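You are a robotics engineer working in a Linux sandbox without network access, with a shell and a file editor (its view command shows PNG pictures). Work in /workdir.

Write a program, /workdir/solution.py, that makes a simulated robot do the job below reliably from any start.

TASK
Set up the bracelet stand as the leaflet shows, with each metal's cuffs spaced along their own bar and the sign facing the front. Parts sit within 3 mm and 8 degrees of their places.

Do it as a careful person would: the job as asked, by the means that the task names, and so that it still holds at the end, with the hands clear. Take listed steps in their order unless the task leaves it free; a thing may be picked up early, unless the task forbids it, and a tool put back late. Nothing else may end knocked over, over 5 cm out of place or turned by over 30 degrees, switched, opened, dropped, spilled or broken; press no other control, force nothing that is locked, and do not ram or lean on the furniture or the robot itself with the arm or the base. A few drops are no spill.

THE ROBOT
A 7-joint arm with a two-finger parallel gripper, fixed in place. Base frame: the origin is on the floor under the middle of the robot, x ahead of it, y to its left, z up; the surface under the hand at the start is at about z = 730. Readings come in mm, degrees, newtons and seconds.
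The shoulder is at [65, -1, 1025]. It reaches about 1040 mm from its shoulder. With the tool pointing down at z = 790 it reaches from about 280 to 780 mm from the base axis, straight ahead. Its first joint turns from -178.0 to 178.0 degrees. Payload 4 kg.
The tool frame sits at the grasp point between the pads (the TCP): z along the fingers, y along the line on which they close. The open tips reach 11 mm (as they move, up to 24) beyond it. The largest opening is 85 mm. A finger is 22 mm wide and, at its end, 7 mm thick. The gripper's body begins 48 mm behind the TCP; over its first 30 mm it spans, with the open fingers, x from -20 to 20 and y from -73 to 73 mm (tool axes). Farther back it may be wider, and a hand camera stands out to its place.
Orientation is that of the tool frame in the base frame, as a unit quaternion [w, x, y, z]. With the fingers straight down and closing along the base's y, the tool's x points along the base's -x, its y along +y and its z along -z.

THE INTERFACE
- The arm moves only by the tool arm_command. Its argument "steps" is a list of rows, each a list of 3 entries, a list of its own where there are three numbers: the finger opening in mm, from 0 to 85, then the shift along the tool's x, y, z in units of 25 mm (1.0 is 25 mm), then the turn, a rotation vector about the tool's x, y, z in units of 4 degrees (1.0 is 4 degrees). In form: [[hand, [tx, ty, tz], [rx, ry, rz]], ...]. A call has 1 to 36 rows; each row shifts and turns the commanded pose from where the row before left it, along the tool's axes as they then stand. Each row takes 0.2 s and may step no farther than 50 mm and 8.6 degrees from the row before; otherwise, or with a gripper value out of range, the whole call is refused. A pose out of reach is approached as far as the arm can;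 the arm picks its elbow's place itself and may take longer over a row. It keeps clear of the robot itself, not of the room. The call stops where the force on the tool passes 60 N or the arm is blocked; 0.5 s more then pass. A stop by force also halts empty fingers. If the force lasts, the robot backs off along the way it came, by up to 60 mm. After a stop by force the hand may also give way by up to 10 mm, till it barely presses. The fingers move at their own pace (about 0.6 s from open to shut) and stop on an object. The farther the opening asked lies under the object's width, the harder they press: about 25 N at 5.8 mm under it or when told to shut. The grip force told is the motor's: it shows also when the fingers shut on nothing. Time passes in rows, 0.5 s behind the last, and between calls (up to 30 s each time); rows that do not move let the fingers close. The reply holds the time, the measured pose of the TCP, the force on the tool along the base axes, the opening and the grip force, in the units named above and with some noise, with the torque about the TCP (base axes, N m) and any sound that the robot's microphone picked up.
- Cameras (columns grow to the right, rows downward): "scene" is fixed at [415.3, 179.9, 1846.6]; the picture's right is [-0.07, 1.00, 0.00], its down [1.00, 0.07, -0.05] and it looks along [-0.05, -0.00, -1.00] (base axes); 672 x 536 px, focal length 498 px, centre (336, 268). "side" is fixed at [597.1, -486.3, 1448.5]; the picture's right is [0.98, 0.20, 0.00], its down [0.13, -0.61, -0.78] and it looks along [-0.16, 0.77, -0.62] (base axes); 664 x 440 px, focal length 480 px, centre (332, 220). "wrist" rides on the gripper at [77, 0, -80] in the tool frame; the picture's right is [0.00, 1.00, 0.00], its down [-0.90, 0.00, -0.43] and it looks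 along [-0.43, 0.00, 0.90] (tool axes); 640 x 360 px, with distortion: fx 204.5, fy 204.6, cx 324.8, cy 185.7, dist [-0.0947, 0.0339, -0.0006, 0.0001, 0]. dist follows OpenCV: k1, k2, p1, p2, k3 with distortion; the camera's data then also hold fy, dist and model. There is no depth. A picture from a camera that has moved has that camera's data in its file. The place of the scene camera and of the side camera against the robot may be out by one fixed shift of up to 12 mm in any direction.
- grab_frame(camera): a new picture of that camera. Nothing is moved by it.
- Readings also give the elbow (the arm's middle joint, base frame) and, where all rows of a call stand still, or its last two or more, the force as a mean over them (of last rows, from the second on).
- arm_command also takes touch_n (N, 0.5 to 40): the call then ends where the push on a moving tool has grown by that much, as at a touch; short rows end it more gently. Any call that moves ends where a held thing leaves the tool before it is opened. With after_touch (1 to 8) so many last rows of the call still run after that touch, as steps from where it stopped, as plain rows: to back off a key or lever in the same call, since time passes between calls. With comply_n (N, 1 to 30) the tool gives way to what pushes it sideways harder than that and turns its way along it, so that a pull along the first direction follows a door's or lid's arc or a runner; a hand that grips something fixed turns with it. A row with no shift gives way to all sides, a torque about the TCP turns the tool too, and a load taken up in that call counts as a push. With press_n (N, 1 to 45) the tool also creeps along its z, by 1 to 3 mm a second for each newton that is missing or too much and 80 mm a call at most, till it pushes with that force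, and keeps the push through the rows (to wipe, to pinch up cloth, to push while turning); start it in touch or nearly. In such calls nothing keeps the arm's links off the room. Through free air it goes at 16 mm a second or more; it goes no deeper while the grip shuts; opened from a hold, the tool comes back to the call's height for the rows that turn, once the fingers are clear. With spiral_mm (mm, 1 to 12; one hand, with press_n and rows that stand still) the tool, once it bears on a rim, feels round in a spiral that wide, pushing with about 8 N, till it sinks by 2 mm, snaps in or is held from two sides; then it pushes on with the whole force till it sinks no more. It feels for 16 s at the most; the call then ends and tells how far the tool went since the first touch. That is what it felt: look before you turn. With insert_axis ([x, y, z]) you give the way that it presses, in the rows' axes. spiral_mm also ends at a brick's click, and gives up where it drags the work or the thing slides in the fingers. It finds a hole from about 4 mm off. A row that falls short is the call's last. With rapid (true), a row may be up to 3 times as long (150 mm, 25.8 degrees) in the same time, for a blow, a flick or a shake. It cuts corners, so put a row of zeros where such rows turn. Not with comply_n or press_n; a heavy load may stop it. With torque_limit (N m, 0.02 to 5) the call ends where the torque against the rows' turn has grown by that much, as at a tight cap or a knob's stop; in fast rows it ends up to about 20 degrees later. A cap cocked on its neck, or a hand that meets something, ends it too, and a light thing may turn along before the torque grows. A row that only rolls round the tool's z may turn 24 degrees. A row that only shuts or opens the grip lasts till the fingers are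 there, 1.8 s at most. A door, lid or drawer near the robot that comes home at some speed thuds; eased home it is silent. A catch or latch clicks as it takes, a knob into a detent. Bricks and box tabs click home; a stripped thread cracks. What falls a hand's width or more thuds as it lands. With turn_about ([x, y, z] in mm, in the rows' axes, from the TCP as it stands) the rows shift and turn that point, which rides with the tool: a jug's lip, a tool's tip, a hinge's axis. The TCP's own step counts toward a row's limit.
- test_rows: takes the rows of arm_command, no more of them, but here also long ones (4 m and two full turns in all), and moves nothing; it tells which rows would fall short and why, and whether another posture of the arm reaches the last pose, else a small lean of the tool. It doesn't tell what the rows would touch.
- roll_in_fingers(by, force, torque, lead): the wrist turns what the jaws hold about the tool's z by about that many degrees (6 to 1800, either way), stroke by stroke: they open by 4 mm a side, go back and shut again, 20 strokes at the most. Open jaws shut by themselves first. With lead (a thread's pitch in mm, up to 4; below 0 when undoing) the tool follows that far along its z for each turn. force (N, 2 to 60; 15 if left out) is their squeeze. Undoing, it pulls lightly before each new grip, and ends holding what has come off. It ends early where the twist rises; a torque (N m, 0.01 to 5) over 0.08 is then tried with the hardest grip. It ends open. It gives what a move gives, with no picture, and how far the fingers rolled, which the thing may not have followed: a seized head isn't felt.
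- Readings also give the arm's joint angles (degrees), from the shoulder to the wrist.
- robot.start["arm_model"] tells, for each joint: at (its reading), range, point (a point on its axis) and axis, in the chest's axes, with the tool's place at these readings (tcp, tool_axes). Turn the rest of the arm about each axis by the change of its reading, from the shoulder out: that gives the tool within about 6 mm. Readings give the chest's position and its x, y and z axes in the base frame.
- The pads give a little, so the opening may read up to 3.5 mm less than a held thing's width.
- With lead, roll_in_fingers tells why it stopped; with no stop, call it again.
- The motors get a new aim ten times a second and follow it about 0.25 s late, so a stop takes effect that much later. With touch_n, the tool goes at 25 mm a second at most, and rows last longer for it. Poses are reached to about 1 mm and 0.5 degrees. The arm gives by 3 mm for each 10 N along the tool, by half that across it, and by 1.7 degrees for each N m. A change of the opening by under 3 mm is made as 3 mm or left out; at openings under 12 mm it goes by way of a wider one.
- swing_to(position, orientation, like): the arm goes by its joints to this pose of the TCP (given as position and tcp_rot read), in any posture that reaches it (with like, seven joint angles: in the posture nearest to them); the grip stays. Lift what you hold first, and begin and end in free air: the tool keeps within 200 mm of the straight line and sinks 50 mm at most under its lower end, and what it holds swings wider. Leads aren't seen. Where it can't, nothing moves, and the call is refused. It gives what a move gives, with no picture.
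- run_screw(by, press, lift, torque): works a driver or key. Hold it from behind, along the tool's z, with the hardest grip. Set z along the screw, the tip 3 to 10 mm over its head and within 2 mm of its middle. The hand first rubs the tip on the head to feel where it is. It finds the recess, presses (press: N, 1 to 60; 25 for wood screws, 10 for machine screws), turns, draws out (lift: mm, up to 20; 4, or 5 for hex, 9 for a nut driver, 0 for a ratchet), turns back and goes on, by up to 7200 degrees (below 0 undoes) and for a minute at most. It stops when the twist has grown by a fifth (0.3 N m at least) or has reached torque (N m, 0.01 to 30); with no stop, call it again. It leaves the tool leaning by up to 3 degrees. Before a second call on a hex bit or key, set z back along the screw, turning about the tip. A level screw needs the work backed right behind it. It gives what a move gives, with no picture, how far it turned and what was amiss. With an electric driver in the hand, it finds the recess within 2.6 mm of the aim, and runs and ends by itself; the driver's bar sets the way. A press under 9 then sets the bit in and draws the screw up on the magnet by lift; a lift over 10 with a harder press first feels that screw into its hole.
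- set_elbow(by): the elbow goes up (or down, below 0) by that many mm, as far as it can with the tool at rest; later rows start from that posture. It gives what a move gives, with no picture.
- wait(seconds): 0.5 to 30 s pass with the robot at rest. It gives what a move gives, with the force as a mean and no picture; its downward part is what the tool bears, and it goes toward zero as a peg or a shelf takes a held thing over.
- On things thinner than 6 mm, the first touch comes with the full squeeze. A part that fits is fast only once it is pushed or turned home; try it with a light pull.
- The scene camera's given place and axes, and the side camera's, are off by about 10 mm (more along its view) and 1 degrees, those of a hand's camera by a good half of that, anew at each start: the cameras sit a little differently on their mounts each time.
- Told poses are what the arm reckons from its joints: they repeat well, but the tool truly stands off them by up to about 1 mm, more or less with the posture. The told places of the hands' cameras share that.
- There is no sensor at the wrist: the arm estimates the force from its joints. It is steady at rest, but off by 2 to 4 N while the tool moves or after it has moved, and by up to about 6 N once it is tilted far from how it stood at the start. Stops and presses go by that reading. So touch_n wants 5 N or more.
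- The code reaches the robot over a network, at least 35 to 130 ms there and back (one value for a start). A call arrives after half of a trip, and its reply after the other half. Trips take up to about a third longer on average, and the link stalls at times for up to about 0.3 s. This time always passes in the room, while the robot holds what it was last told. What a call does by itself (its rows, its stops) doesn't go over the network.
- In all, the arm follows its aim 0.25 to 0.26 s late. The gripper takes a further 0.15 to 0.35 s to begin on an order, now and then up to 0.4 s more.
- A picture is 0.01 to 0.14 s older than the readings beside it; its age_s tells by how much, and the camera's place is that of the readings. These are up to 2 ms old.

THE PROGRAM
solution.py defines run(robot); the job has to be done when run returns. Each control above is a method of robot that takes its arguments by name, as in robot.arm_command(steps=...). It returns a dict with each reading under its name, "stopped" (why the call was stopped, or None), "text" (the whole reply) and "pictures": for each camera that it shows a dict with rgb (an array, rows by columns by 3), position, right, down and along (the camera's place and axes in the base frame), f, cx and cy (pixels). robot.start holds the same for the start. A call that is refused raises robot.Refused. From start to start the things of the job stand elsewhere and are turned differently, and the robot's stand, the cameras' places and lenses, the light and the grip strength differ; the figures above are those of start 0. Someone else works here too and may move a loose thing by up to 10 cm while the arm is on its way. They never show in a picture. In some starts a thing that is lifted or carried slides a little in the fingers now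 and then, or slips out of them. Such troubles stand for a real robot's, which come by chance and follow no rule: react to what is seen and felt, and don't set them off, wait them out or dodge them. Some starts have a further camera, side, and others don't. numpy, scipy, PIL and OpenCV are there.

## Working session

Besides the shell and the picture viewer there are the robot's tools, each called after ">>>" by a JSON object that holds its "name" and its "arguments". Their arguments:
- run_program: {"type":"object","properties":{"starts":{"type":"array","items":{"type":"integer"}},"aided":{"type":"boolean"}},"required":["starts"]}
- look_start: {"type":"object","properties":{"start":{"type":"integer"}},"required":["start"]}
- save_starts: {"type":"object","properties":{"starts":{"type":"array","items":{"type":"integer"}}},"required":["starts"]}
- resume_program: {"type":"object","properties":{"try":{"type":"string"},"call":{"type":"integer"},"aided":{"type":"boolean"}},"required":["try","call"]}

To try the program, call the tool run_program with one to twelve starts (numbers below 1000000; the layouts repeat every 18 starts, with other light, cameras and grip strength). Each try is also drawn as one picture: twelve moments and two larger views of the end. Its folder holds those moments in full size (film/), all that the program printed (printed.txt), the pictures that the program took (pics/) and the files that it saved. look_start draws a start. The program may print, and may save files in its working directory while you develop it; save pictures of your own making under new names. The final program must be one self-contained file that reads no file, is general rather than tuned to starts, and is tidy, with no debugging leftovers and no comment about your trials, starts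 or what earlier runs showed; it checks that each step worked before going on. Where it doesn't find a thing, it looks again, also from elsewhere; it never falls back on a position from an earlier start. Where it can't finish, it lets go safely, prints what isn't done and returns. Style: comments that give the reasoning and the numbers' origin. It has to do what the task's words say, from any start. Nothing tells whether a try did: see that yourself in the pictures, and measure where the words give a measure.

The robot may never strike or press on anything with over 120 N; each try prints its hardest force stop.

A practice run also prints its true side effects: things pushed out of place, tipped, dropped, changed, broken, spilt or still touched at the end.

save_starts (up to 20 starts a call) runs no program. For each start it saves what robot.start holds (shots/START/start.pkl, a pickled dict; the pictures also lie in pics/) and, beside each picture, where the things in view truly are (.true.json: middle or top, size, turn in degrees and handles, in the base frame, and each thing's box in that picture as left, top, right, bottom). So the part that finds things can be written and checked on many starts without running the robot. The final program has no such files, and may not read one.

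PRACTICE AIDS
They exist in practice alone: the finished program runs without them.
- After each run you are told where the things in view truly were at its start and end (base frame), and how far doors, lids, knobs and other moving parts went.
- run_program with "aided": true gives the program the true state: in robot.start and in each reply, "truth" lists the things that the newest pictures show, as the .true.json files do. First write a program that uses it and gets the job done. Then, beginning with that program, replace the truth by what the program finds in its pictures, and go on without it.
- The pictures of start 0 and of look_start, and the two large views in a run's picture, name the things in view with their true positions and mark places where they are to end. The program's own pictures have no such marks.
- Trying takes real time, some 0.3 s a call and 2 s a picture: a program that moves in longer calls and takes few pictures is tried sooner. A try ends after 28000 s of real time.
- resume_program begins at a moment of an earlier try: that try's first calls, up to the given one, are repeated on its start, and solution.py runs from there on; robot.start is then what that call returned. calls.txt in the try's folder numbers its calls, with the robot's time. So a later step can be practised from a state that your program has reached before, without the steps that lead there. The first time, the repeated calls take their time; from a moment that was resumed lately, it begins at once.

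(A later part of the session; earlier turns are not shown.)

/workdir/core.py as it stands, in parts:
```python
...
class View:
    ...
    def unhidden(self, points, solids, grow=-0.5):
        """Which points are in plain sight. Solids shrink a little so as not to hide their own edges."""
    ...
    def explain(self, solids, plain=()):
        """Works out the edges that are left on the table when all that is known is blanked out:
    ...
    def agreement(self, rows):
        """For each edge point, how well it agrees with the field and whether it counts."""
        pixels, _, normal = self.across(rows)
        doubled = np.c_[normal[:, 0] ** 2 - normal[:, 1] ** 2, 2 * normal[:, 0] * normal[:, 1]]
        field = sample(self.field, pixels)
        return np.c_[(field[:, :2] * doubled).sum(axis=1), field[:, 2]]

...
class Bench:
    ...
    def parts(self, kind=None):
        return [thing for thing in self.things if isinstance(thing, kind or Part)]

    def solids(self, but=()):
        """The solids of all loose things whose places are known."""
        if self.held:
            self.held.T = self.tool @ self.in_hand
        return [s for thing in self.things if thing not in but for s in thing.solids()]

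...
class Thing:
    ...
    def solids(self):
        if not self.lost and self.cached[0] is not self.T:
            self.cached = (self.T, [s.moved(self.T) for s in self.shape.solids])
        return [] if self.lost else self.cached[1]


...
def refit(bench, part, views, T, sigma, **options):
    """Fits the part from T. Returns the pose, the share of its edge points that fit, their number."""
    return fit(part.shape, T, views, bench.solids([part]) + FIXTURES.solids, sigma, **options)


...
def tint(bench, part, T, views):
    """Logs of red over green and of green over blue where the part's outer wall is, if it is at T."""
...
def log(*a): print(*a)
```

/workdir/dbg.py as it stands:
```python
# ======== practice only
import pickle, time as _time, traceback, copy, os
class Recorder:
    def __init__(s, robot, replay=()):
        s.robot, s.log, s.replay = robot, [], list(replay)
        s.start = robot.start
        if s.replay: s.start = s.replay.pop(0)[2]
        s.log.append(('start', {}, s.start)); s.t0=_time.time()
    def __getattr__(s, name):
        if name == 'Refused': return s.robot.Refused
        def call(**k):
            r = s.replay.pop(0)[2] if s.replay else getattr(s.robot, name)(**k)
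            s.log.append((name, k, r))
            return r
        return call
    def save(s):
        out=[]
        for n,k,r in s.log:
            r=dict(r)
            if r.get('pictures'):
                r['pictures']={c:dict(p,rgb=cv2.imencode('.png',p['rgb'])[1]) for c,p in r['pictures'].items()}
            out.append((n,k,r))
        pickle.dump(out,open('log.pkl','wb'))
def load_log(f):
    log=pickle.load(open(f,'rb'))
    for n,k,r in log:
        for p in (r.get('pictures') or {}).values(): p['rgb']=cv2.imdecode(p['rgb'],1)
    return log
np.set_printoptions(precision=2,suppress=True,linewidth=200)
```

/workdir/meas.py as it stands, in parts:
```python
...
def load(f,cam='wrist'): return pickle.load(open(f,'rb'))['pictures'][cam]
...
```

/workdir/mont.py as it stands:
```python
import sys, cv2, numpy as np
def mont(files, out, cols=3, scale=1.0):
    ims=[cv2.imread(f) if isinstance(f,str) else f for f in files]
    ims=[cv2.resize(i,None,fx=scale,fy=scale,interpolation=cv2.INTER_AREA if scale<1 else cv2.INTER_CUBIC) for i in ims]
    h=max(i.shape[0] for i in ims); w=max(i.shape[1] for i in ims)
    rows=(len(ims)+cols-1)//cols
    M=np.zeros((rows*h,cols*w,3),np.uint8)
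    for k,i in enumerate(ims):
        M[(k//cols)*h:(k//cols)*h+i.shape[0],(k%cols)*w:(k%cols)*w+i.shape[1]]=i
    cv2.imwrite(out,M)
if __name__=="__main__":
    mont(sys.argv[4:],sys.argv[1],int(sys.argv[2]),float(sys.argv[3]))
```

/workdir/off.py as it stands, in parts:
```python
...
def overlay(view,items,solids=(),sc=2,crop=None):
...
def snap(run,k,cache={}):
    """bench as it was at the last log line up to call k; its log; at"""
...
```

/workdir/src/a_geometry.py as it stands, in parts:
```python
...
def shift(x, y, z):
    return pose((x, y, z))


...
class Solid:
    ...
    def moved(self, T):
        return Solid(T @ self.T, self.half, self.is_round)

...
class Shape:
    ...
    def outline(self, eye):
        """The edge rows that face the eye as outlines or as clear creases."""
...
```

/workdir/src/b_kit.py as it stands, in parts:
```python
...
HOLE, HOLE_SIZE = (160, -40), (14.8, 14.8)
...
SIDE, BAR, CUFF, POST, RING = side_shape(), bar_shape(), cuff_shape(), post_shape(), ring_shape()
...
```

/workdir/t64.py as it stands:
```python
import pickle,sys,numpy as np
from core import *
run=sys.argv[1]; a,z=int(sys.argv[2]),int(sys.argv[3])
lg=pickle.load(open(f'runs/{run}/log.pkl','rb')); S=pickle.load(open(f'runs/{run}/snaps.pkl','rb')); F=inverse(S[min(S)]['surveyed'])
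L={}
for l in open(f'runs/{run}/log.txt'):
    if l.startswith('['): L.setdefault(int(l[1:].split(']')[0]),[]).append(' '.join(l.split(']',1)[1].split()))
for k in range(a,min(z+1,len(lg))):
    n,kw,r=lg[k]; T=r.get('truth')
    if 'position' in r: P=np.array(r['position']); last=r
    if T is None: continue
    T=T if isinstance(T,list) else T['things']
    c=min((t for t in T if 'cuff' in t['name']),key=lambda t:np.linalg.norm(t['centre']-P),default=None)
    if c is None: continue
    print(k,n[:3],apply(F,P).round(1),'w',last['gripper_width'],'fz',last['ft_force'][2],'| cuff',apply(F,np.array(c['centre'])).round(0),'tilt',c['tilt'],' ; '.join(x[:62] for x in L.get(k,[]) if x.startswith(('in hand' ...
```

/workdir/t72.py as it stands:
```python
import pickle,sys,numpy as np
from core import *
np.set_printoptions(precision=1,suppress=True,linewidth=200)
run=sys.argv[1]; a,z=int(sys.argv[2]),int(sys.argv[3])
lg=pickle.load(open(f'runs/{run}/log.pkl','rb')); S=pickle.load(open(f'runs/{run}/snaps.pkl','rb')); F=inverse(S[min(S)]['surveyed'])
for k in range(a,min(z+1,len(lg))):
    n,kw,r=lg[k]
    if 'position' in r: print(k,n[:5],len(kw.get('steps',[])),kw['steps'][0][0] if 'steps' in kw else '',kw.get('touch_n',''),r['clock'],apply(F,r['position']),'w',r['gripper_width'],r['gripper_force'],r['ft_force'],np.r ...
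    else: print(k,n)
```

```bash
cd /workdir && cat > t74.py <<'E'
from off import *
b,lg,at=snap('040_start139',1901)
ims=[overlay(at(k),[],sc=5,crop=((160,-40,28),50)) for k in (1897,1901)]
cv2.imwrite('v/pic.png',np.hstack(ims))
r=[t for t in b.things if t.name=='silver ring'][0]
for z in range(12,42,3): print(z,[tint(b,r,shift(*HOLE,z),[at(k)]) for k in (1897,1901)])
E
OMP_NUM_THREADS=1 python3 t74.py; grep -a "on post" runs/*/log.txt | cut -c1-100; grep -a metals runs/040_start139/log.txt | cut -c120-
```

```text
12 [array([0.24, 0.48]), array([0.31, 0.63])]
15 [array([0.34, 0.91]), array([0.34, 0.85])]
18 [array([0.35, 0.8 ]), array([0.34, 0.75])]
21 [array([0.24, 0.33]), array([0.23, 0.27])]
24 [array([0.17, 0.21]), array([0.16, 0.17])]
27 [array([0.13, 0.14]), array([0.15, 0.17])]
30 [array([0.16, 0.22]), array([0.16, 0.25])]
33 [array([0.19, 0.27]), array([0.15, 0.25])]
36 [array([0.18, 0.27]), array([0.17, 0.25])]
39 [array([0.18, 0.27]), array([0.17, 0.27])]
runs/040_start139/log.txt:[1897]   on post [0.19 0.23] [0.18 0.28] 1
runs/040_start139/log.txt:[1901]   on post [0.18 0.2 ] [0.17 0.25] 2
, [0.05, 0.08], [-0.04, 0.64], [0.1, 0.2]]
```

View /workdir/v/pic.png

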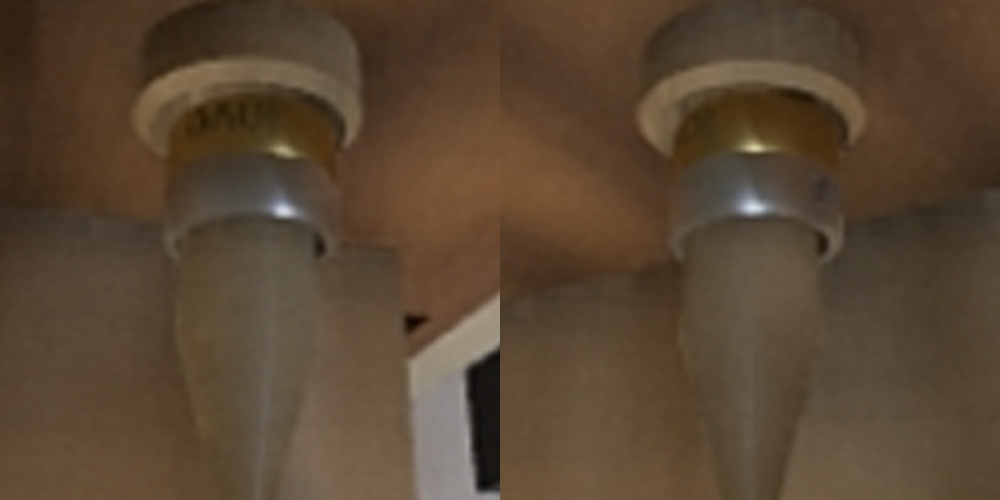

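```bash
cd /workdir && cat > t75.py <<'E'
from off import *
def test(b,views,zs,tag):
    rings=b.parts(Ring); r=rings[1]
    for x in rings: x.lost=True
    out=[]
    for z in zs:
        T,s,n=refit(b,r,views,shift(*HOLE,z),(.5,.5,.3,.3,.3,.01))
        for v in views: v.explain([])
        # flanks only
        tot=np.zeros(2)
        for v in views:
            rows=v.outline(RING,T); rows=rows[v.unhidden(rows[:,:3],b.solids()+[s_.moved(T) for s_ in RING.solids])]
            tot+=v.agreement(rows).sum(0)
        out.append(f'{z}: {s:.2f} {tot[0]/max(tot[1],1):.2f} ({n})')
    print(tag,len(views),*out,sep=' | ')
b,lg,at=snap('040_start139',1901)
test(b,[at(1897),at(1901)],(14.7,23.1,33,36),'139 low')
for d in sorted(glob.glob('runs/039*')):
    run=d[5:]; L=open(d+'/log.txt').read().split('\n')
    k=[int(l[1:].split(']')[0]) for l in L if 'inspect post' in l][-1]
    b,lg,at=snap(run,k)
    ks=[j for j in range(k-14,k+1) if lg[j][0]=='grab_frame'][-3:]
    test(b,[at(j) for j in ks],(14.7,23.1),run+' bare')
    # low looks at the bare post before it was taken
    k=[int(l[1:].split(']')[0]) for l in L if ' peg ' in l]
    if k:
        b,lg,at=snap(run,k[-1]); post=b.parts(Post)[0]; ks=[j for j in range(k[-1]-12,k[-1]+1) if lg[j][0]=='grab_frame'][-2:]
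        H=HOLE; HOLE=tuple(post.T[:2,3]); test(b,[at(j) for j in ks],np.round(post.T[2,3]+np.array([14.7,23.1]),1),'   low bare'); HOLE=H
E
OMP_NUM_THREADS=1 python3 t75.py
```

```text
139 low | 2 | 14.7: 0.47 0.15 (108) | 23.1: 0.56 0.21 (108) | 33: 0.23 0.06 (108) | 36: 0.12 0.00 (123)
039_start128 bare | 3 | 14.7: 0.40 0.27 (166) | 23.1: 0.45 0.19 (165)
   low bare | 2 | 9.7: 0.26 0.01 (97) | 18.1: 0.15 -0.04 (87)
039_start129 bare | 3 | 14.7: 0.35 0.23 (162) | 23.1: 0.52 0.25 (160)
   low bare | 2 | 10.3: 0.33 -0.00 (96) | 18.7: 0.14 -0.07 (71)
039_start130 bare | 3 | 14.7: 0.43 0.30 (115) | 23.1: 0.42 0.22 (163)
   low bare | 2 | 0.7: 0.41 0.03 (107) | 9.1: 0.32 -0.16 (104)
039_start132 bare | 3 | 14.7: 0.40 0.22 (164) | 23.1: 0.40 0.14 (163)
   low bare | 2 | 10.3: 0.31 -0.03 (94) | 18.7: 0.19 -0.11 (70)
039_start133 bare | 3 | 14.7: 0.32 0.23 (164) | 23.1: 0.40 0.10 (166)
   low bare | 2 | 0.7: 0.27 -0.03 (107) | 9.1: 0.21 -0.12 (73)
039_start134 bare | 3 | 14.7: 0.35 0.28 (164) | 23.1: 0.39 0.19 (165)
   low bare | 2 | 10.0: 0.34 -0.02 (93) | 18.4: 0.12 -0.13 (69)
039_start135 bare | 3 | 14.7: 0.48 0.29 (116) | 23.1: 0.50 0.20 (164)
   low bare | 2 | 0.7: 0.28 -0.03 (93) | 9.1: 0.25 -0.12 (68)
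039_start136 bare | 3 | 14.7: 0.42 0.23 (112) | 23.1: 0.33 0.12 (158)
   low bare | 2 | 10.1: 0.35 0.05 (84) | 18.5: 0.16 -0.10 (68)
```

```bash
cd /workdir && python3 t72.py 040_start137 402 407; python3 t64.py 040_start137 402 407 | cut -c1-120; python3 - <<'E'
import pickle,numpy as np
lg=pickle.load(open('/workdir/runs/040_start137/log.pkl','rb'))
print(np.round([s[1]+s[2] for s in lg[406][1]['steps']],2)*np.repeat((25,4),3)); print(lg[406][2]['text'][-500:])
E
```

```text
402 arm_c 1 0.0  773.0 [335.8 104.1  33.4] w 12.8 40.1 [-0.3, -1.4, 1.3] [-49  64   8  47  -8  70  56]  []
403 grab_frame
404 arm_c 6 0.0 7 776.1 [334.8 103.5  95. ] w 12.8 40.3 [-0.8, -1.4, 1.8] [-49  60   8  44  -7  76  55]  []
405 grab_frame
406 arm_c 6 0.0  778.4 [339.6 108.9 240.4] w 0.0 32.2 [-0.1, -0.9, 8.6] [-50  54   8  29  -7  92  54] stopped in row 6: the held thing left the tool; the commanded pose is  []
407 arm_c 15 85.0  782.2 [316.2 128.7 185.9] w 85.1 0.0 [-0.5, -2.1, 0.4] [-37  52  26  47 -14  78 -35]  []
402 arm [335.8 104.1  33.4] w 12.8 fz 1.3 | cuff [335. 130.  19.] tilt 0 
403 gra [335.8 104.1  33.4] w 12.8 fz 1.3 | cuff [335. 130.  19.] tilt 0 in hand [-0.03 0.02 -0.94 0.13 -1.47 -0.17] 0.9
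404 arm [334.8 103.5  95. ] w 12.8 fz 1.8 | cuff [335. 129.  56.] tilt 31 
405 gra [334.8 103.5  95. ] w 12.8 fz 1.8 | cuff [335. 129.  57.] tilt 31 in hand [ 0.04 -0.02 5. 0.03 -7.73 -0.05] 0.3 
406 arm [339.6 108.9 240.4] w 0.0 fz 8.6 | cuff [388. 113.  19.] tilt 0 
407 arm [316.2 128.7 185.9] w 85.1 fz 0.4 | cuff [388. 113.  19.] tilt 0 
[[  0.     0.    -8.75   0.    -0.    -0.  ]
 [  0.     0.25 -17.5    0.    -0.    -0.  ]
 [  0.     0.25 -26.25   0.    -0.    -0.  ]
 [  0.     0.25 -26.25   0.    -0.    -0.  ]
 [  0.     0.25 -17.5    0.    -0.    -0.  ]
 [  0.     0.    -8.75   0.    -0.    -0.  ]]
, -532.6, 997.3]
tcp_rot: [0.03, 0.999, 0.001, 0.024]
ft_force: [-0.1, -0.9, 8.6]
moment: [0.11, -0.21, 0.07]
gripper_width: 0.0
gripper_force: 32.2
joint angles: [-50.0, 54.4, 8.3, 29.1, -7.1, 92.4, 54.1]
elbow: [276.1, -265.9, 1269.0]
joints allow a turn about the tool's z of: [240.0, -130.0]
chest position: [-0.4, 0.5, 1024.8]
chest axes: [[1.0, 0.0, 0.0003], [0.0, 1.0, -0.0004], [-0.0003, 0.0004, 1.0]]
stopped in row 6: the held thing left the tool; the commanded pose is now the measured one
```

```bash
cd /workdir && cat > t76.py <<'E'
import glob,re
for f in sorted(glob.glob('runs/0[234]*/log.txt')):
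    if int(f[5:8])<26: continue
    L=[' '.join(l.split()) for l in open(f) if l.startswith('[')]
    for i,l in enumerate(L):
        if ' slid ' in l:
            j=max(k for k in range(i) if ' plan ' in L[k]); hs=[x.split()[-3] for x in L[j:i] if 'in hand' in x]
            nxt=[]
            for x in L[i+1:]:
                if ' plan ' in x: break
                if ' seat ' in x: nxt.append('seat'+x.split()[2]+x.split()[3][0])
                if 'TROUBLE' in x: nxt.append(x.split('TROUBLE')[1][:45]); break
                if 'gauge' in x: nxt.append('roll'+x.split()[-3])
            v=[round(float(a)) for a in re.findall(r'-?\d+\.\d*',l)]
            print(f[5:17],l.split()[0],' '.join(L[j].split()[2:4]),v[0],v[2],v[4],hs[0],max(hs[-3:] if float(hs[-3 if len(hs)>3 else -1])<.75*float(hs[0]) else hs[-1:]),*nxt)
E
python3 t76.py
```

```text
026_start101 [125] bar 4.7 0 -1 2 0.77 0.83 seat0F
026_start101 [128] bar 4.7 0 1 0 0.77 0.71 seat0F
026_start101 [217] brass cuff 0 0 2 0.65 0.69 seat0F
026_start101 [375] brass ring 0 -2 3 0.63 0.5 seat0F
026_start101 [561] sign 0.9 -1 -1 3 0.94 0.91 seat1F
026_start101 [589] sign 4.2 -2 2 2 0.9 0.99 seat0F
026_start101 [609] sign 4.1 0 2 0 0.88 0.71 seat0F
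026_start101 [614] sign 4.1 0 -1 -3 0.88 0.98 seat0F
026_start102 [241] bar 4.7 0 0 1 0.78 0.89 seat0F
026_start102 [348] brass cuff 0 1 6 0.44 0.4 seat0F
026_start102 [489] silver ring 0 -1 4 0.63 0.42 seat0F
026_start103 [384] sign 4.0 0 2 -1 0.95 0.95 seat0F
026_start104 [144] side 4.8 0 3 0 0.62 0.69 seat0F
026_start104 [146] side 4.8 0 2 0 0.62 0.63 seat0F
026_start104 [197] bar 4.7 0 -1 1 0.73 0.92 seat0F
026_start104 [267] aluminium cuff 0 12 -3 1.0 0.51 seat0F
026_start104 [270] aluminium cuff 0 9 2 1.0 0.85 seat0F
026_start104 [320] nudge brass 0 1 3 0.96 0.94
026_start104 [375] copper cuff 0 2 2 0.87 0.88 seat0F
026_start104 [457] silver ring 0 3 0 0.72 0.64 seat0F
026_start104 [478] sign 4.5 0 -2 1 0.94 0.92 seat0F
026_start104 [482] sign 4.5 0 4 -2 0.94 0.78 seat0F
026_start105 [127] bar 4.8 0 1 -2 0.85 0.71 seat0F
026_start105 [142] bar 4.7 0 -1 1 0.76 0.86 seat0T seat1T
026_start105 [147] bar 4.7 0 0 6 0.76 0.65 seat0T seat1T
026_start105 [153] bar 4.7 0 -1 -5 0.76 0.84 seat1T
026_start105 [169] bar 4.7 0 -1 1 0.68 0.83 seat0F
026_start105 [229] aluminium cuff 0 -2 -6 0.74 0.64 seat0F
026_start105 [296] brass cuff 0 2 1 0.91 0.82 seat0F
026_start105 [329] copper cuff 0 16 -5 0.84 0.95  the copper cuff slipped out of the fingers [
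026_start105 [463] copper cuff -2 2 -1 0.88 0.6 seat0F
026_start105 [673] sign 4.4 0 -2 1 0.97 0.87 seat0F
026_start106 [129] bar 4.7 0 -1 1 0.77 0.89 seat0F
026_start106 [148] bar 4.7 0 -1 1 0.64 0.72 seat0F
026_start106 [165] aluminium cuff 0 0 -3 0.6 0.55 seat0F
026_start106 [168] aluminium cuff 0 0 2 0.6 0.58 seat0F
026_start106 [270] brass cuff 0 -2 -5 0.67 0.6 seat0F
026_start106 [436] sign 4.5 0 0 -3 0.81 0.76 seat0F
029_start107 [222] aluminium cuff 0 -2 1 0.86 0.78 seat0T
029_start107 [274] brass cuff 0 2 -1 0.82 0.91 seat0F
029_start107 [416] copper cuff 0 2 2 0.88 0.98 seat0F
029_start107 [465] post 4.8 0 3 0 0.61 0.54 seat0F
029_start108 [136] bar 4.7 0 -1 1 0.73 0.94 seat0F
029_start108 [421] post 4.8 0 4 0 0.72 0.46 seat3F seat4F seat5T seat6F seat7F  the post does not go into its place [160.4 -
029_start108 [426] post 4.8 0 -3 0 0.72 0.46 seat4F seat5T seat6F seat7F  the post does not go into its place [160.4 -
029_start109 [66] side 4.8 0 0 -2 0.91 0.84 seat1F seat2F seat3F
029_start109 [167] bar 4.7 0 0 1 0.83 0.85 seat0F
029_start109 [189] bar 4.7 0 0 1 0.75 0.91 seat0F
029_start109 [277] aluminium cuff 0 2 1 0.98 0.88 seat0F
029_start110 [147] bar 4.7 0 1 -1 0.78 0.76 seat0F
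029_start110 [262] brass cuff 0 0 2 0.79 0.8 seat0F
029_start110 [281] brass cuff 0 0 3 0.86 0.78 seat0F
029_start110 [383] post 4.8 0 -4 0 0.63 0.75 seat1T seat2T seat3T seat4T seat5T seat6T seat7T  the post does not go into its place [160.13 
029_start110 [401] post 4.8 0 -3 0 0.63 0.43 seat4T seat5T seat6T seat7T  the post does not go into its place [160.13 
029_start110 [407] post 4.8 0 3 0 0.63 0.61 seat5T seat6T seat7T  the post does not go into its place [160.13 
029_start111 [80] side 4.8 -1 2 0 0.86 0.89 seat0F
029_start111 [104] side 4.8 -1 3 0 0.88 0.66 seat0F seat1T seat2F seat3F
029_start111 [109] side 4.8 0 -1 3 0.88 0.81 seat1T seat2F seat3F
029_start111 [120] side 4.8 0 0 -3 0.88 0.91 seat3F
029_start111 [295] brass cuff 0 2 2 0.98 1.0 seat0F
029_start111 [382] copper cuff -1 2 0 0.96 0.81 seat0F
029_start111 [576] post 4.8 0 4 0 0.7 0.45 seat7F  the post does not go into its place [158.91 
029_start112 [164] bar 4.6 0 -3 3 0.76 0.76 seat0F
029_start112 [188] aluminium cuff 0 -2 1 0.87 0.75 seat0F
029_start112 [224] aluminium cuff 0 1 3 0.8 0.79 seat0F
029_start112 [358] copper cuff 0 0 2 0.95 0.86 seat0F
029_start113 [152] bar 4.8 0 -1 -1 0.81 0.84 seat0F
029_start113 [174] bar 4.7 0 1 1 0.76 1.0  the bar slipped out of the fingers [-277.35 
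029_start113 [232] bar 4.7 0 -2 1 0.79 0.97 seat0F
029_start113 [236] bar 4.7 0 1 -1 0.79 0.89 seat0F
029_start113 [259] aluminium cuff 0 -1 1 0.98 0.84 seat0F
029_start113 [276] aluminium cuff 0 -3 -3 0.92 0.83 seat0T
029_start113 [306] aluminium cuff 0 -1 2 0.94 1.0 seat0F
029_start113 [323] brass cuff 0 3 -1 0.98 0.81 seat0F
029_start114 [143] bar 4.7 0 -1 1 0.85 0.93 seat0F
029_start114 [196] aluminium cuff 0 0 2 0.79 0.87 seat0F
029_start114 [233] aluminium cuff 0 -2 -1 0.82 0.63 seat0F
031_start115 [171] bar 4.7 0 2 -1 0.8 0.81 seat0F
031_start115 [430] silver ring 0 2 0 0.5 0.72 seat0F
031_start116 [318] aluminium cuff 0 -2 1 0.53 0.63 seat0F
031_start116 [332] aluminium cuff 0 4 -2 0.51 0.47 seat0F
031_start116 [336] aluminium cuff 0 -1 1 0.51 0.51 seat0F
031_start116 [370] brass cuff 0 -1 2 0.42 0.47 seat0F
031_start117 [343] nudge copper 0 -3 -4 0.82 0.77
031_start117 [360] nudge copper 0 0 3 0.89 0.82
031_start117 [455] silver ring 2 -6 0 0.66 0.65 seat0T
031_start118 [170] bar 4.1 0 0 1 0.76 0.89 seat0F
031_start118 [295] brass cuff 0 0 3 0.88 0.83 seat0F
031_start118 [335] brass cuff 0 2 1 0.96 0.81 seat0F
031_start119 [407] brass ring -1 2 -5 0.58 0.68 seat0F
031_start120 [184] bar 4.5 0 1 1 0.91 0.88 seat0F
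031_start120 [208] bar 4.7 0 1 1 0.79 0.89 seat0F
031_start121 [279] brass cuff 1 5 6 1.0 0.8 seat0F
031_start121 [386] post 4.7 0 4 0 0.76 0.72 seat0F
031_start122 [60] side 4.8 0 1 1 0.76 0.58 seat0F
031_start122 [62] side 4.8 1 -2 0 0.76 0.7 seat0F
031_start123 [241] aluminium cuff 0 0 2 0.8 0.86 seat0F
031_start124 [341] copper cuff 0 0 2 1.0 0.89 seat0F
036_start116 [47] aluminium cuff 0 6 2 0.42 0.42 seat0F roll-2
036_start116 [50] aluminium cuff 0 -2 -4 0.42 0.46 seat0F roll-2
037_start125 [597] silver ring -1 -1 5 0.78 0.52 seat0F
037_start127 [87] side 4.9 0 4 0 0.9 0.86 seat0F
037_start127 [195] bar 4.7 0 0 1 0.75 0.92 seat0F
037_start127 [319] aluminium cuff 0 2 0 0.92 0.94 seat0F roll-7
037_start131 [169] bar 4.7 0 -1 1 0.77 0.84 seat0F
037_start131 [410] nudge brass 0 0 4 0.77 0.95 roll1
038_start126 [360] nudge copper 0 1 5 0.89 0.85 roll-42 roll-28
038_start126 [487] nudge aluminium 0 0 2 0.78 0.88 roll76
038_start126 [523] aluminium cuff -1 0 4 0.85 0.73 seat0F
039_start128 [88] side 4.9 0 3 2 0.76 0.69 seat0F
039_start128 [90] side 4.9 0 -3 -2 0.76 0.87 seat0F
039_start128 [144] bar 4.7 0 -1 1 0.77 0.98 seat0F
039_start128 [615] silver ring 0 6 0 0.57 0.81 seat0F
039_start130 [140] bar 4.6 0 -1 1 0.72 0.92 seat0F
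039_start130 [261] aluminium cuff 0 14 1 0.85 0.58 seat0F roll-18
039_start130 [264] aluminium cuff 0 4 -1 0.85 0.76 seat0F roll-18
039_start133 [169] bar 4.7 0 0 1 0.77 0.91 seat0F
039_start133 [196] aluminium cuff 0 -1 1 0.79 0.84 seat0F roll1
039_start133 [344] brass cuff 0 0 3 0.84 0.84 seat0F roll-4
039_start133 [372] brass cuff 0 12 1 1.0 0.95 seat0F roll-12
039_start133 [402] nudge brass 0 2 4 0.78 0.86 roll-4
039_start133 [432] copper cuff 0 2 2 0.9 0.98 seat0F roll-11 roll-12
039_start133 [500] copper cuff 0 0 2 0.87 0.76 seat0F roll0
039_start134 [109] bar 4.8 0 -1 2 0.8 0.87 seat0F
039_start134 [328] brass cuff 0 7 -8 0.91 0.7 seat0F roll-12
039_start134 [332] brass cuff 0 4 1 0.91 0.71 seat0F roll-12
039_start134 [382] brass cuff -1 9 -1 0.9 0.91 seat0F roll-12
039_start135 [99] side 4.8 -2 7 1 0.92 0.88 seat0F
039_start135 [573] post 4.3 1 -3 0 0.83 0.7 seat2F
040_start137 [169] bar 4.8 0 0 1 0.71 0.93 seat0F
040_start137 [227] aluminium cuff 0 2 0 0.74 0.93 seat0F roll-6
040_start137 [322] brass cuff 0 3 1 0.98 0.98 seat0F roll-12
040_start137 [405] brass cuff 0 18 0 0.92 0.58  the brass cuff slipped out of the fingers [3
040_start138 [142] bar 4.7 0 2 0 0.72 0.94 seat0F
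040_start138 [164] bar 4.7 0 2 -1 0.75 0.89 seat0F
040_start139 [237] aluminium cuff 0 1 -2 0.81 0.82 seat0F
040_start139 [256] aluminium cuff 2 -4 2 0.39 0.34 seat0F
040_start139 [369] aluminium cuff 0 -1 -3 0.72 0.59 seat0F roll9 roll8
040_start139 [372] aluminium cuff 0 -4 -2 0.72 0.6 seat0F roll9 roll8
040_start139 [781] brass cuff -2 3 6 1.0 0.87 seat0F
040_start139 [1053] aluminium cuff -1 3 0 0.78 0.57 seat0F
040_start139 [1071] aluminium cuff -2 5 0 0.44 0.61 seat0F roll3
040_start139 [1373] aluminium cuff 0 -1 1 0.87 0.89 seat0F roll-2
040_start140 [163] bar 4.7 0 -1 1 0.71 0.88 seat0F
040_start140 [275] aluminium cuff 0 -1 3 0.71 0.7 seat0F roll-3
040_start140 [536] brass cuff -9 7 0 0.76 0.51 seat0F roll-3
040_start140 [637] brass cuff 3 -1 0 0.37 0.76 seat0F
```

```bash
cd /workdir && wc -l src/*.py && cat src/e_bench.py
```

```text
   254 src/a_geometry.py
   186 src/b_kit.py
   299 src/c_vision.py
   126 src/d_arm.py
   227 src/e_bench.py
   280 src/f_parts.py
   382 src/g_survey.py
   228 src/h_plan.py
   346 src/i_job.py
  2328 total
# ---------------------------------------------------------------- the bench

class Bench:
    """What is known of the table, and looks and moves in the stand's frame."""

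    def __init__(self, robot):
        self.robot, self.arm = robot, Arm(robot)
        self.told_mount = inverse(self.arm.tool) @ told_pose(robot.start["pictures"]["wrist"])
        self.mount_error = np.eye(4)
        self.frame = self.surveyed_frame = None      # the stand's frame in the robot's
        self.things = []
        self.held = self.grip = None                 # the part in the fingers, and how it was taken
        self.in_hand = self.as_seen = None           # its pose in the tool, and as the camera has it
        self.load = self.way_out = None              # points that it takes up; the tool's first path

    @property
    def tool(self):
        return inverse(self.frame) @ self.arm.tool

    @property
    def mount(self):
        return self.told_mount @ self.mount_error

    def parts(self, kind=None):
        return [thing for thing in self.things if isinstance(thing, kind or Part)]

    def solids(self, but=()):
        """The solids of all loose things whose places are known."""
        if self.held:
            self.held.T = self.tool @ self.in_hand
        return [s for thing in self.things if thing not in but for s in thing.solids()]

    def obstacles(self, but=()):
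        return self.solids(but) + FIXTURES.solids + SURROUNDINGS

    def hazards(self):
        """What the travelling hand keeps clear of: a lost part may stand anywhere on the table."""
        heights = [min(2 * thing.shape.radius, 150) for thing in self.things if thing.lost]
        layer = [box((0, 0, MAT_Z), (3000, 3000, 2 * max(heights)))] if heights else []
        return self.obstacles([self.held]) + layer

    # ------------------------------------------------------------ looking

    def picture(self, camera="wrist"):
        picture = self.robot.grab_frame(camera=camera)["pictures"][camera]
        if camera == "wrist":                        # fresher than the reading after the last move
            self.arm.tool = told_pose(picture) @ inverse(self.told_mount)
        return picture

    def view(self, picture, tool=None):
        """The hand camera's picture in the stand's frame; with tool, the view it would have there."""
        if tool is None:
            tool = inverse(self.frame) @ told_pose(picture) @ inverse(self.told_mount)
        fingers = [s.moved(tool) for s in hand_solids(round(self.arm.width))]
        return View(picture, tool @ self.mount, fingers)

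    def look(self):
        """Takes a picture, and sets the frame right for this spot by the fixed things in it.

        The tool truly stands up to 1 mm off its told pose, and differently in each posture.
        """
        picture = self.picture()
        self.frame = self.surveyed_frame
        T = fit(FIXTURES, np.eye(4), [self.view(picture)], self.solids(),
                (0.7, 0.7, 0.7, 0.1, 0.1, 0.1), self.tool, (3, 2, 1.5))[0]
        self.frame = self.surveyed_frame @ T
        return self.view(picture)

    def viewpoint(self, target, distance, yaw, tilt=0):
        """The tool's pose that has the target a little over the picture's middle, off the fingers."""
        T = hand_down(yaw, tilt)
        return pose(target - apply(T @ self.mount, distance * unit(np.array([0, -0.15, 1])))) @ T

    def calibrate(self, pictures, mount_too=True):
        """Finds the frame and the camera's error on its mount together, from the fixed things.

        Each picture may also be off by a shift of its own, the arm's error in that posture.
        Returns the share of the edge points that ended on edges.
        """
        count = len(pictures)
        mount = np.repeat((8, 1) if mount_too else (0.01, 0.01), 3)
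        sigma = np.r_[20, 20, 3, 0.1, 0.1, 3, mount, np.full(3 * count, 0.4)]
        unknown, start, mount_start = np.zeros(len(sigma)), self.surveyed_frame, self.mount_error
        self.frame = start
        for reach in (12, 9, 6, 4, 2.5, 1.5, 1.5):
            gains, offsets, seen = [], [], 0
            for k, picture in enumerate(pictures):
                view = self.view(picture)
                view.camera = shift(*-unknown[12 + 3 * k:15 + 3 * k]) @ view.camera
                rows = view.outline(FIXTURES, np.eye(4))
                rows = rows[view.unhidden(rows[:, :3], self.solids() + FIXTURES.solids)]
                found, offset, gain = view.match(rows, reach)
                points, gain = rows[found, :3], gain[found]
                gains.append(np.hstack([twist_gain(points, gain, np.eye(4)),
                                        -twist_gain(points, gain, view.camera),
                                        np.kron(np.eye(count)[k], gain)]))
                offsets.append(offset[found])
                seen += len(rows)
            offsets = np.concatenate(offsets)
            unknown += robust_step(np.vstack(gains), offsets, sigma, unknown, reach)
            self.frame = self.surveyed_frame = start @ from_twist(unknown[:6])
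            self.mount_error = mount_start @ from_twist(unknown[6:12])
        return np.sum(np.abs(offsets) < 1) / max(seen, 1)

    # ------------------------------------------------------------ moving

    def posture(self, T, spare=1):
        return self.arm.posture(self.frame @ T, spare)

    def room(self, poses, opening, obstacles, load=(), spacing=8, enough=20):
        """The least clearance of the hand, and of the points that it carries, at these poses."""
        points = np.vstack([hand_skin(round(opening), spacing), *load])
        for T in poses:
            enough = clearance(apply(T, points), obstacles, enough)
        return enough

    def fingers_hold(self, grip):
        """The pads give, so that the opening reads up to 3.5 mm less than what they hold."""
        gone = "left the tool" in (self.arm.reading["stopped"] or "")
        return not gone and -4.5 < self.arm.width - grip.width < 2

    def move(self, path, step, touch=None):
        """Goes through the poses of path; with touch (N), returns whether it met something.

        The force is only an estimate, and a part that has wedged often comes free as the hand
        gives way. So a touch counts only if it comes again.
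        """
        options = {"touch_n": touch} if touch else {}
        path = [self.arm.tool] + [self.frame @ T for T in path]
        stopped = self.arm.follow(path[1:], step, **options)
        if stopped and touch and (not self.held or self.fingers_hold(self.grip)):
            log('  touch', self.tool[:3, 3], self.arm.reading['ft_force'])  # DBG
            stopped = self.arm.follow(rest_of(path, self.arm.tool), min(step, 3), **options)
        if self.held and not self.fingers_hold(self.grip):
            part, self.held = self.held, None
            part.T, part.lost = self.tool @ self.in_hand, True
            raise Trouble(f"the {part.name} slipped out of the fingers")
        if stopped and not touch:
            raise Trouble(f"the arm stopped on its way: {stopped}")
        return bool(stopped)

    def raised(self, T, height):
        """T lifted to that height, or as near it as the arm reaches, and the joint angles there.

        Far out, the arm gets higher with the fingers pointing outwards.
        """
        lift, origin = max(height - T[2, 3], 0), pose(T[:3, 3])
        outwards = unit(np.cross(T[:3, 3] - inverse(self.frame)[:3, 3], Z))
        for less, tilt in itertools.product(np.arange(0, lift, 15), (0, 8, 16, 24)):
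            if tilt < (lift - less) / 2:
                lifted = up(lift - less) @ origin @ turn(outwards, tilt) @ inverse(origin) @ T
                joints = self.posture(lifted, spare=0.3)
                if joints is not None:
                    return lifted, joints
        return T, self.arm.solve(self.frame @ T)

    def route(self, goal, opening):
        """Up, across and down to goal: the lowest such way that is clear, or None.

        The way across is even in the joint angles, so the wrist never turns the wrong way round.
        Empty fingers change to the opening on it, so they need room both before and after that.
        """
        obstacles = self.hazards()
        openings, load = ([self.arm.width], [self.load]) if self.held else ([self.arm.width, opening], [])

        def room_at(poses):
            return min(self.room(poses, width, obstacles, load) for width in openings)

        best = (5, None)                             # less room than 5 mm is no way at all
        for height in range(int(min(self.tool[2, 3], goal[2, 3])), 420, 15):
            (a, joints_a), (b, joints_b) = self.raised(self.tool, height), self.raised(goal, height)
            if joints_a is None or joints_b is None:
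                break
            count = 2 + int(np.dot(apart(a, b), (1, 3)) / 20)
            across = [inverse(self.frame) @ self.arm.forward(joints)[0]
                      for joints in np.linspace(joints_a, joints_b, count)[1:-1]]
            room = room_at([a, b])
            if room > best[0]:
                room = min(room, room_at([a, *across]))
            if room > best[0]:
                best = (room, [a, *across, b, goal])
            if room >= 15:                           # covers the corners that the arm cuts
                break
        return best[1]

    def straighten(self):
        """Rows leave the posture to the arm. If it has left the plain one, it takes that up again."""
        if not self.arm.is_plain():
            log('  straighten', self.arm.reading['joint angles'])  # DBG
            self.move([up(max(320 - self.tool[2, 3], 0)) @ self.tool], 30)
            self.arm.face(self.arm.azimuth())

    def travel(self, goal, opening=0):
        """Takes the hand to goal, with a halt over the start and over the goal."""
        for _ in range(2):
            self.straighten()
            route = self.route(goal, opening)
            if route is None:
                raise Trouble("there is no clear way for the hand")
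            lifted, *across, _ = route
            step = 30 if self.held else 45
            if apart(lifted, self.tool)[0] > 3:
                self.move([lifted], step)
            self.arm.opening = float(opening)
            self.move(across, step)
            if apart(goal, self.tool)[0] > 3 and self.arm.is_plain():
                self.move([goal], step)
            self.arm.raise_elbow()
            if self.arm.is_plain() and apart(goal, self.tool)[0] < 8:
                return
        raise Trouble("the arm does not get to where it is needed")

    def visit(self, viewpoints):
        """Travels to the first of the viewpoints that it can get to; tells if there was one."""
        obstacles = self.hazards()
        clear = (T for T in viewpoints if self.posture(T, spare=1.5) is not None
                 and self.room([up(height) @ T for height in (0, 40, 80)], 85, obstacles) > 15)
        for T in itertools.islice(clear, 6):
            try:
                self.travel(T, 85)
                return True
            except Trouble:
                log('  visit fails', T[:3, 3], self.arm.reading['stopped'])  # DBG
                if self.arm.reading["stopped"]:      # it met something that is not known: keep away
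                    self.arm.follow([up(40) @ self.arm.tool], 12)
                    break
        return False
```

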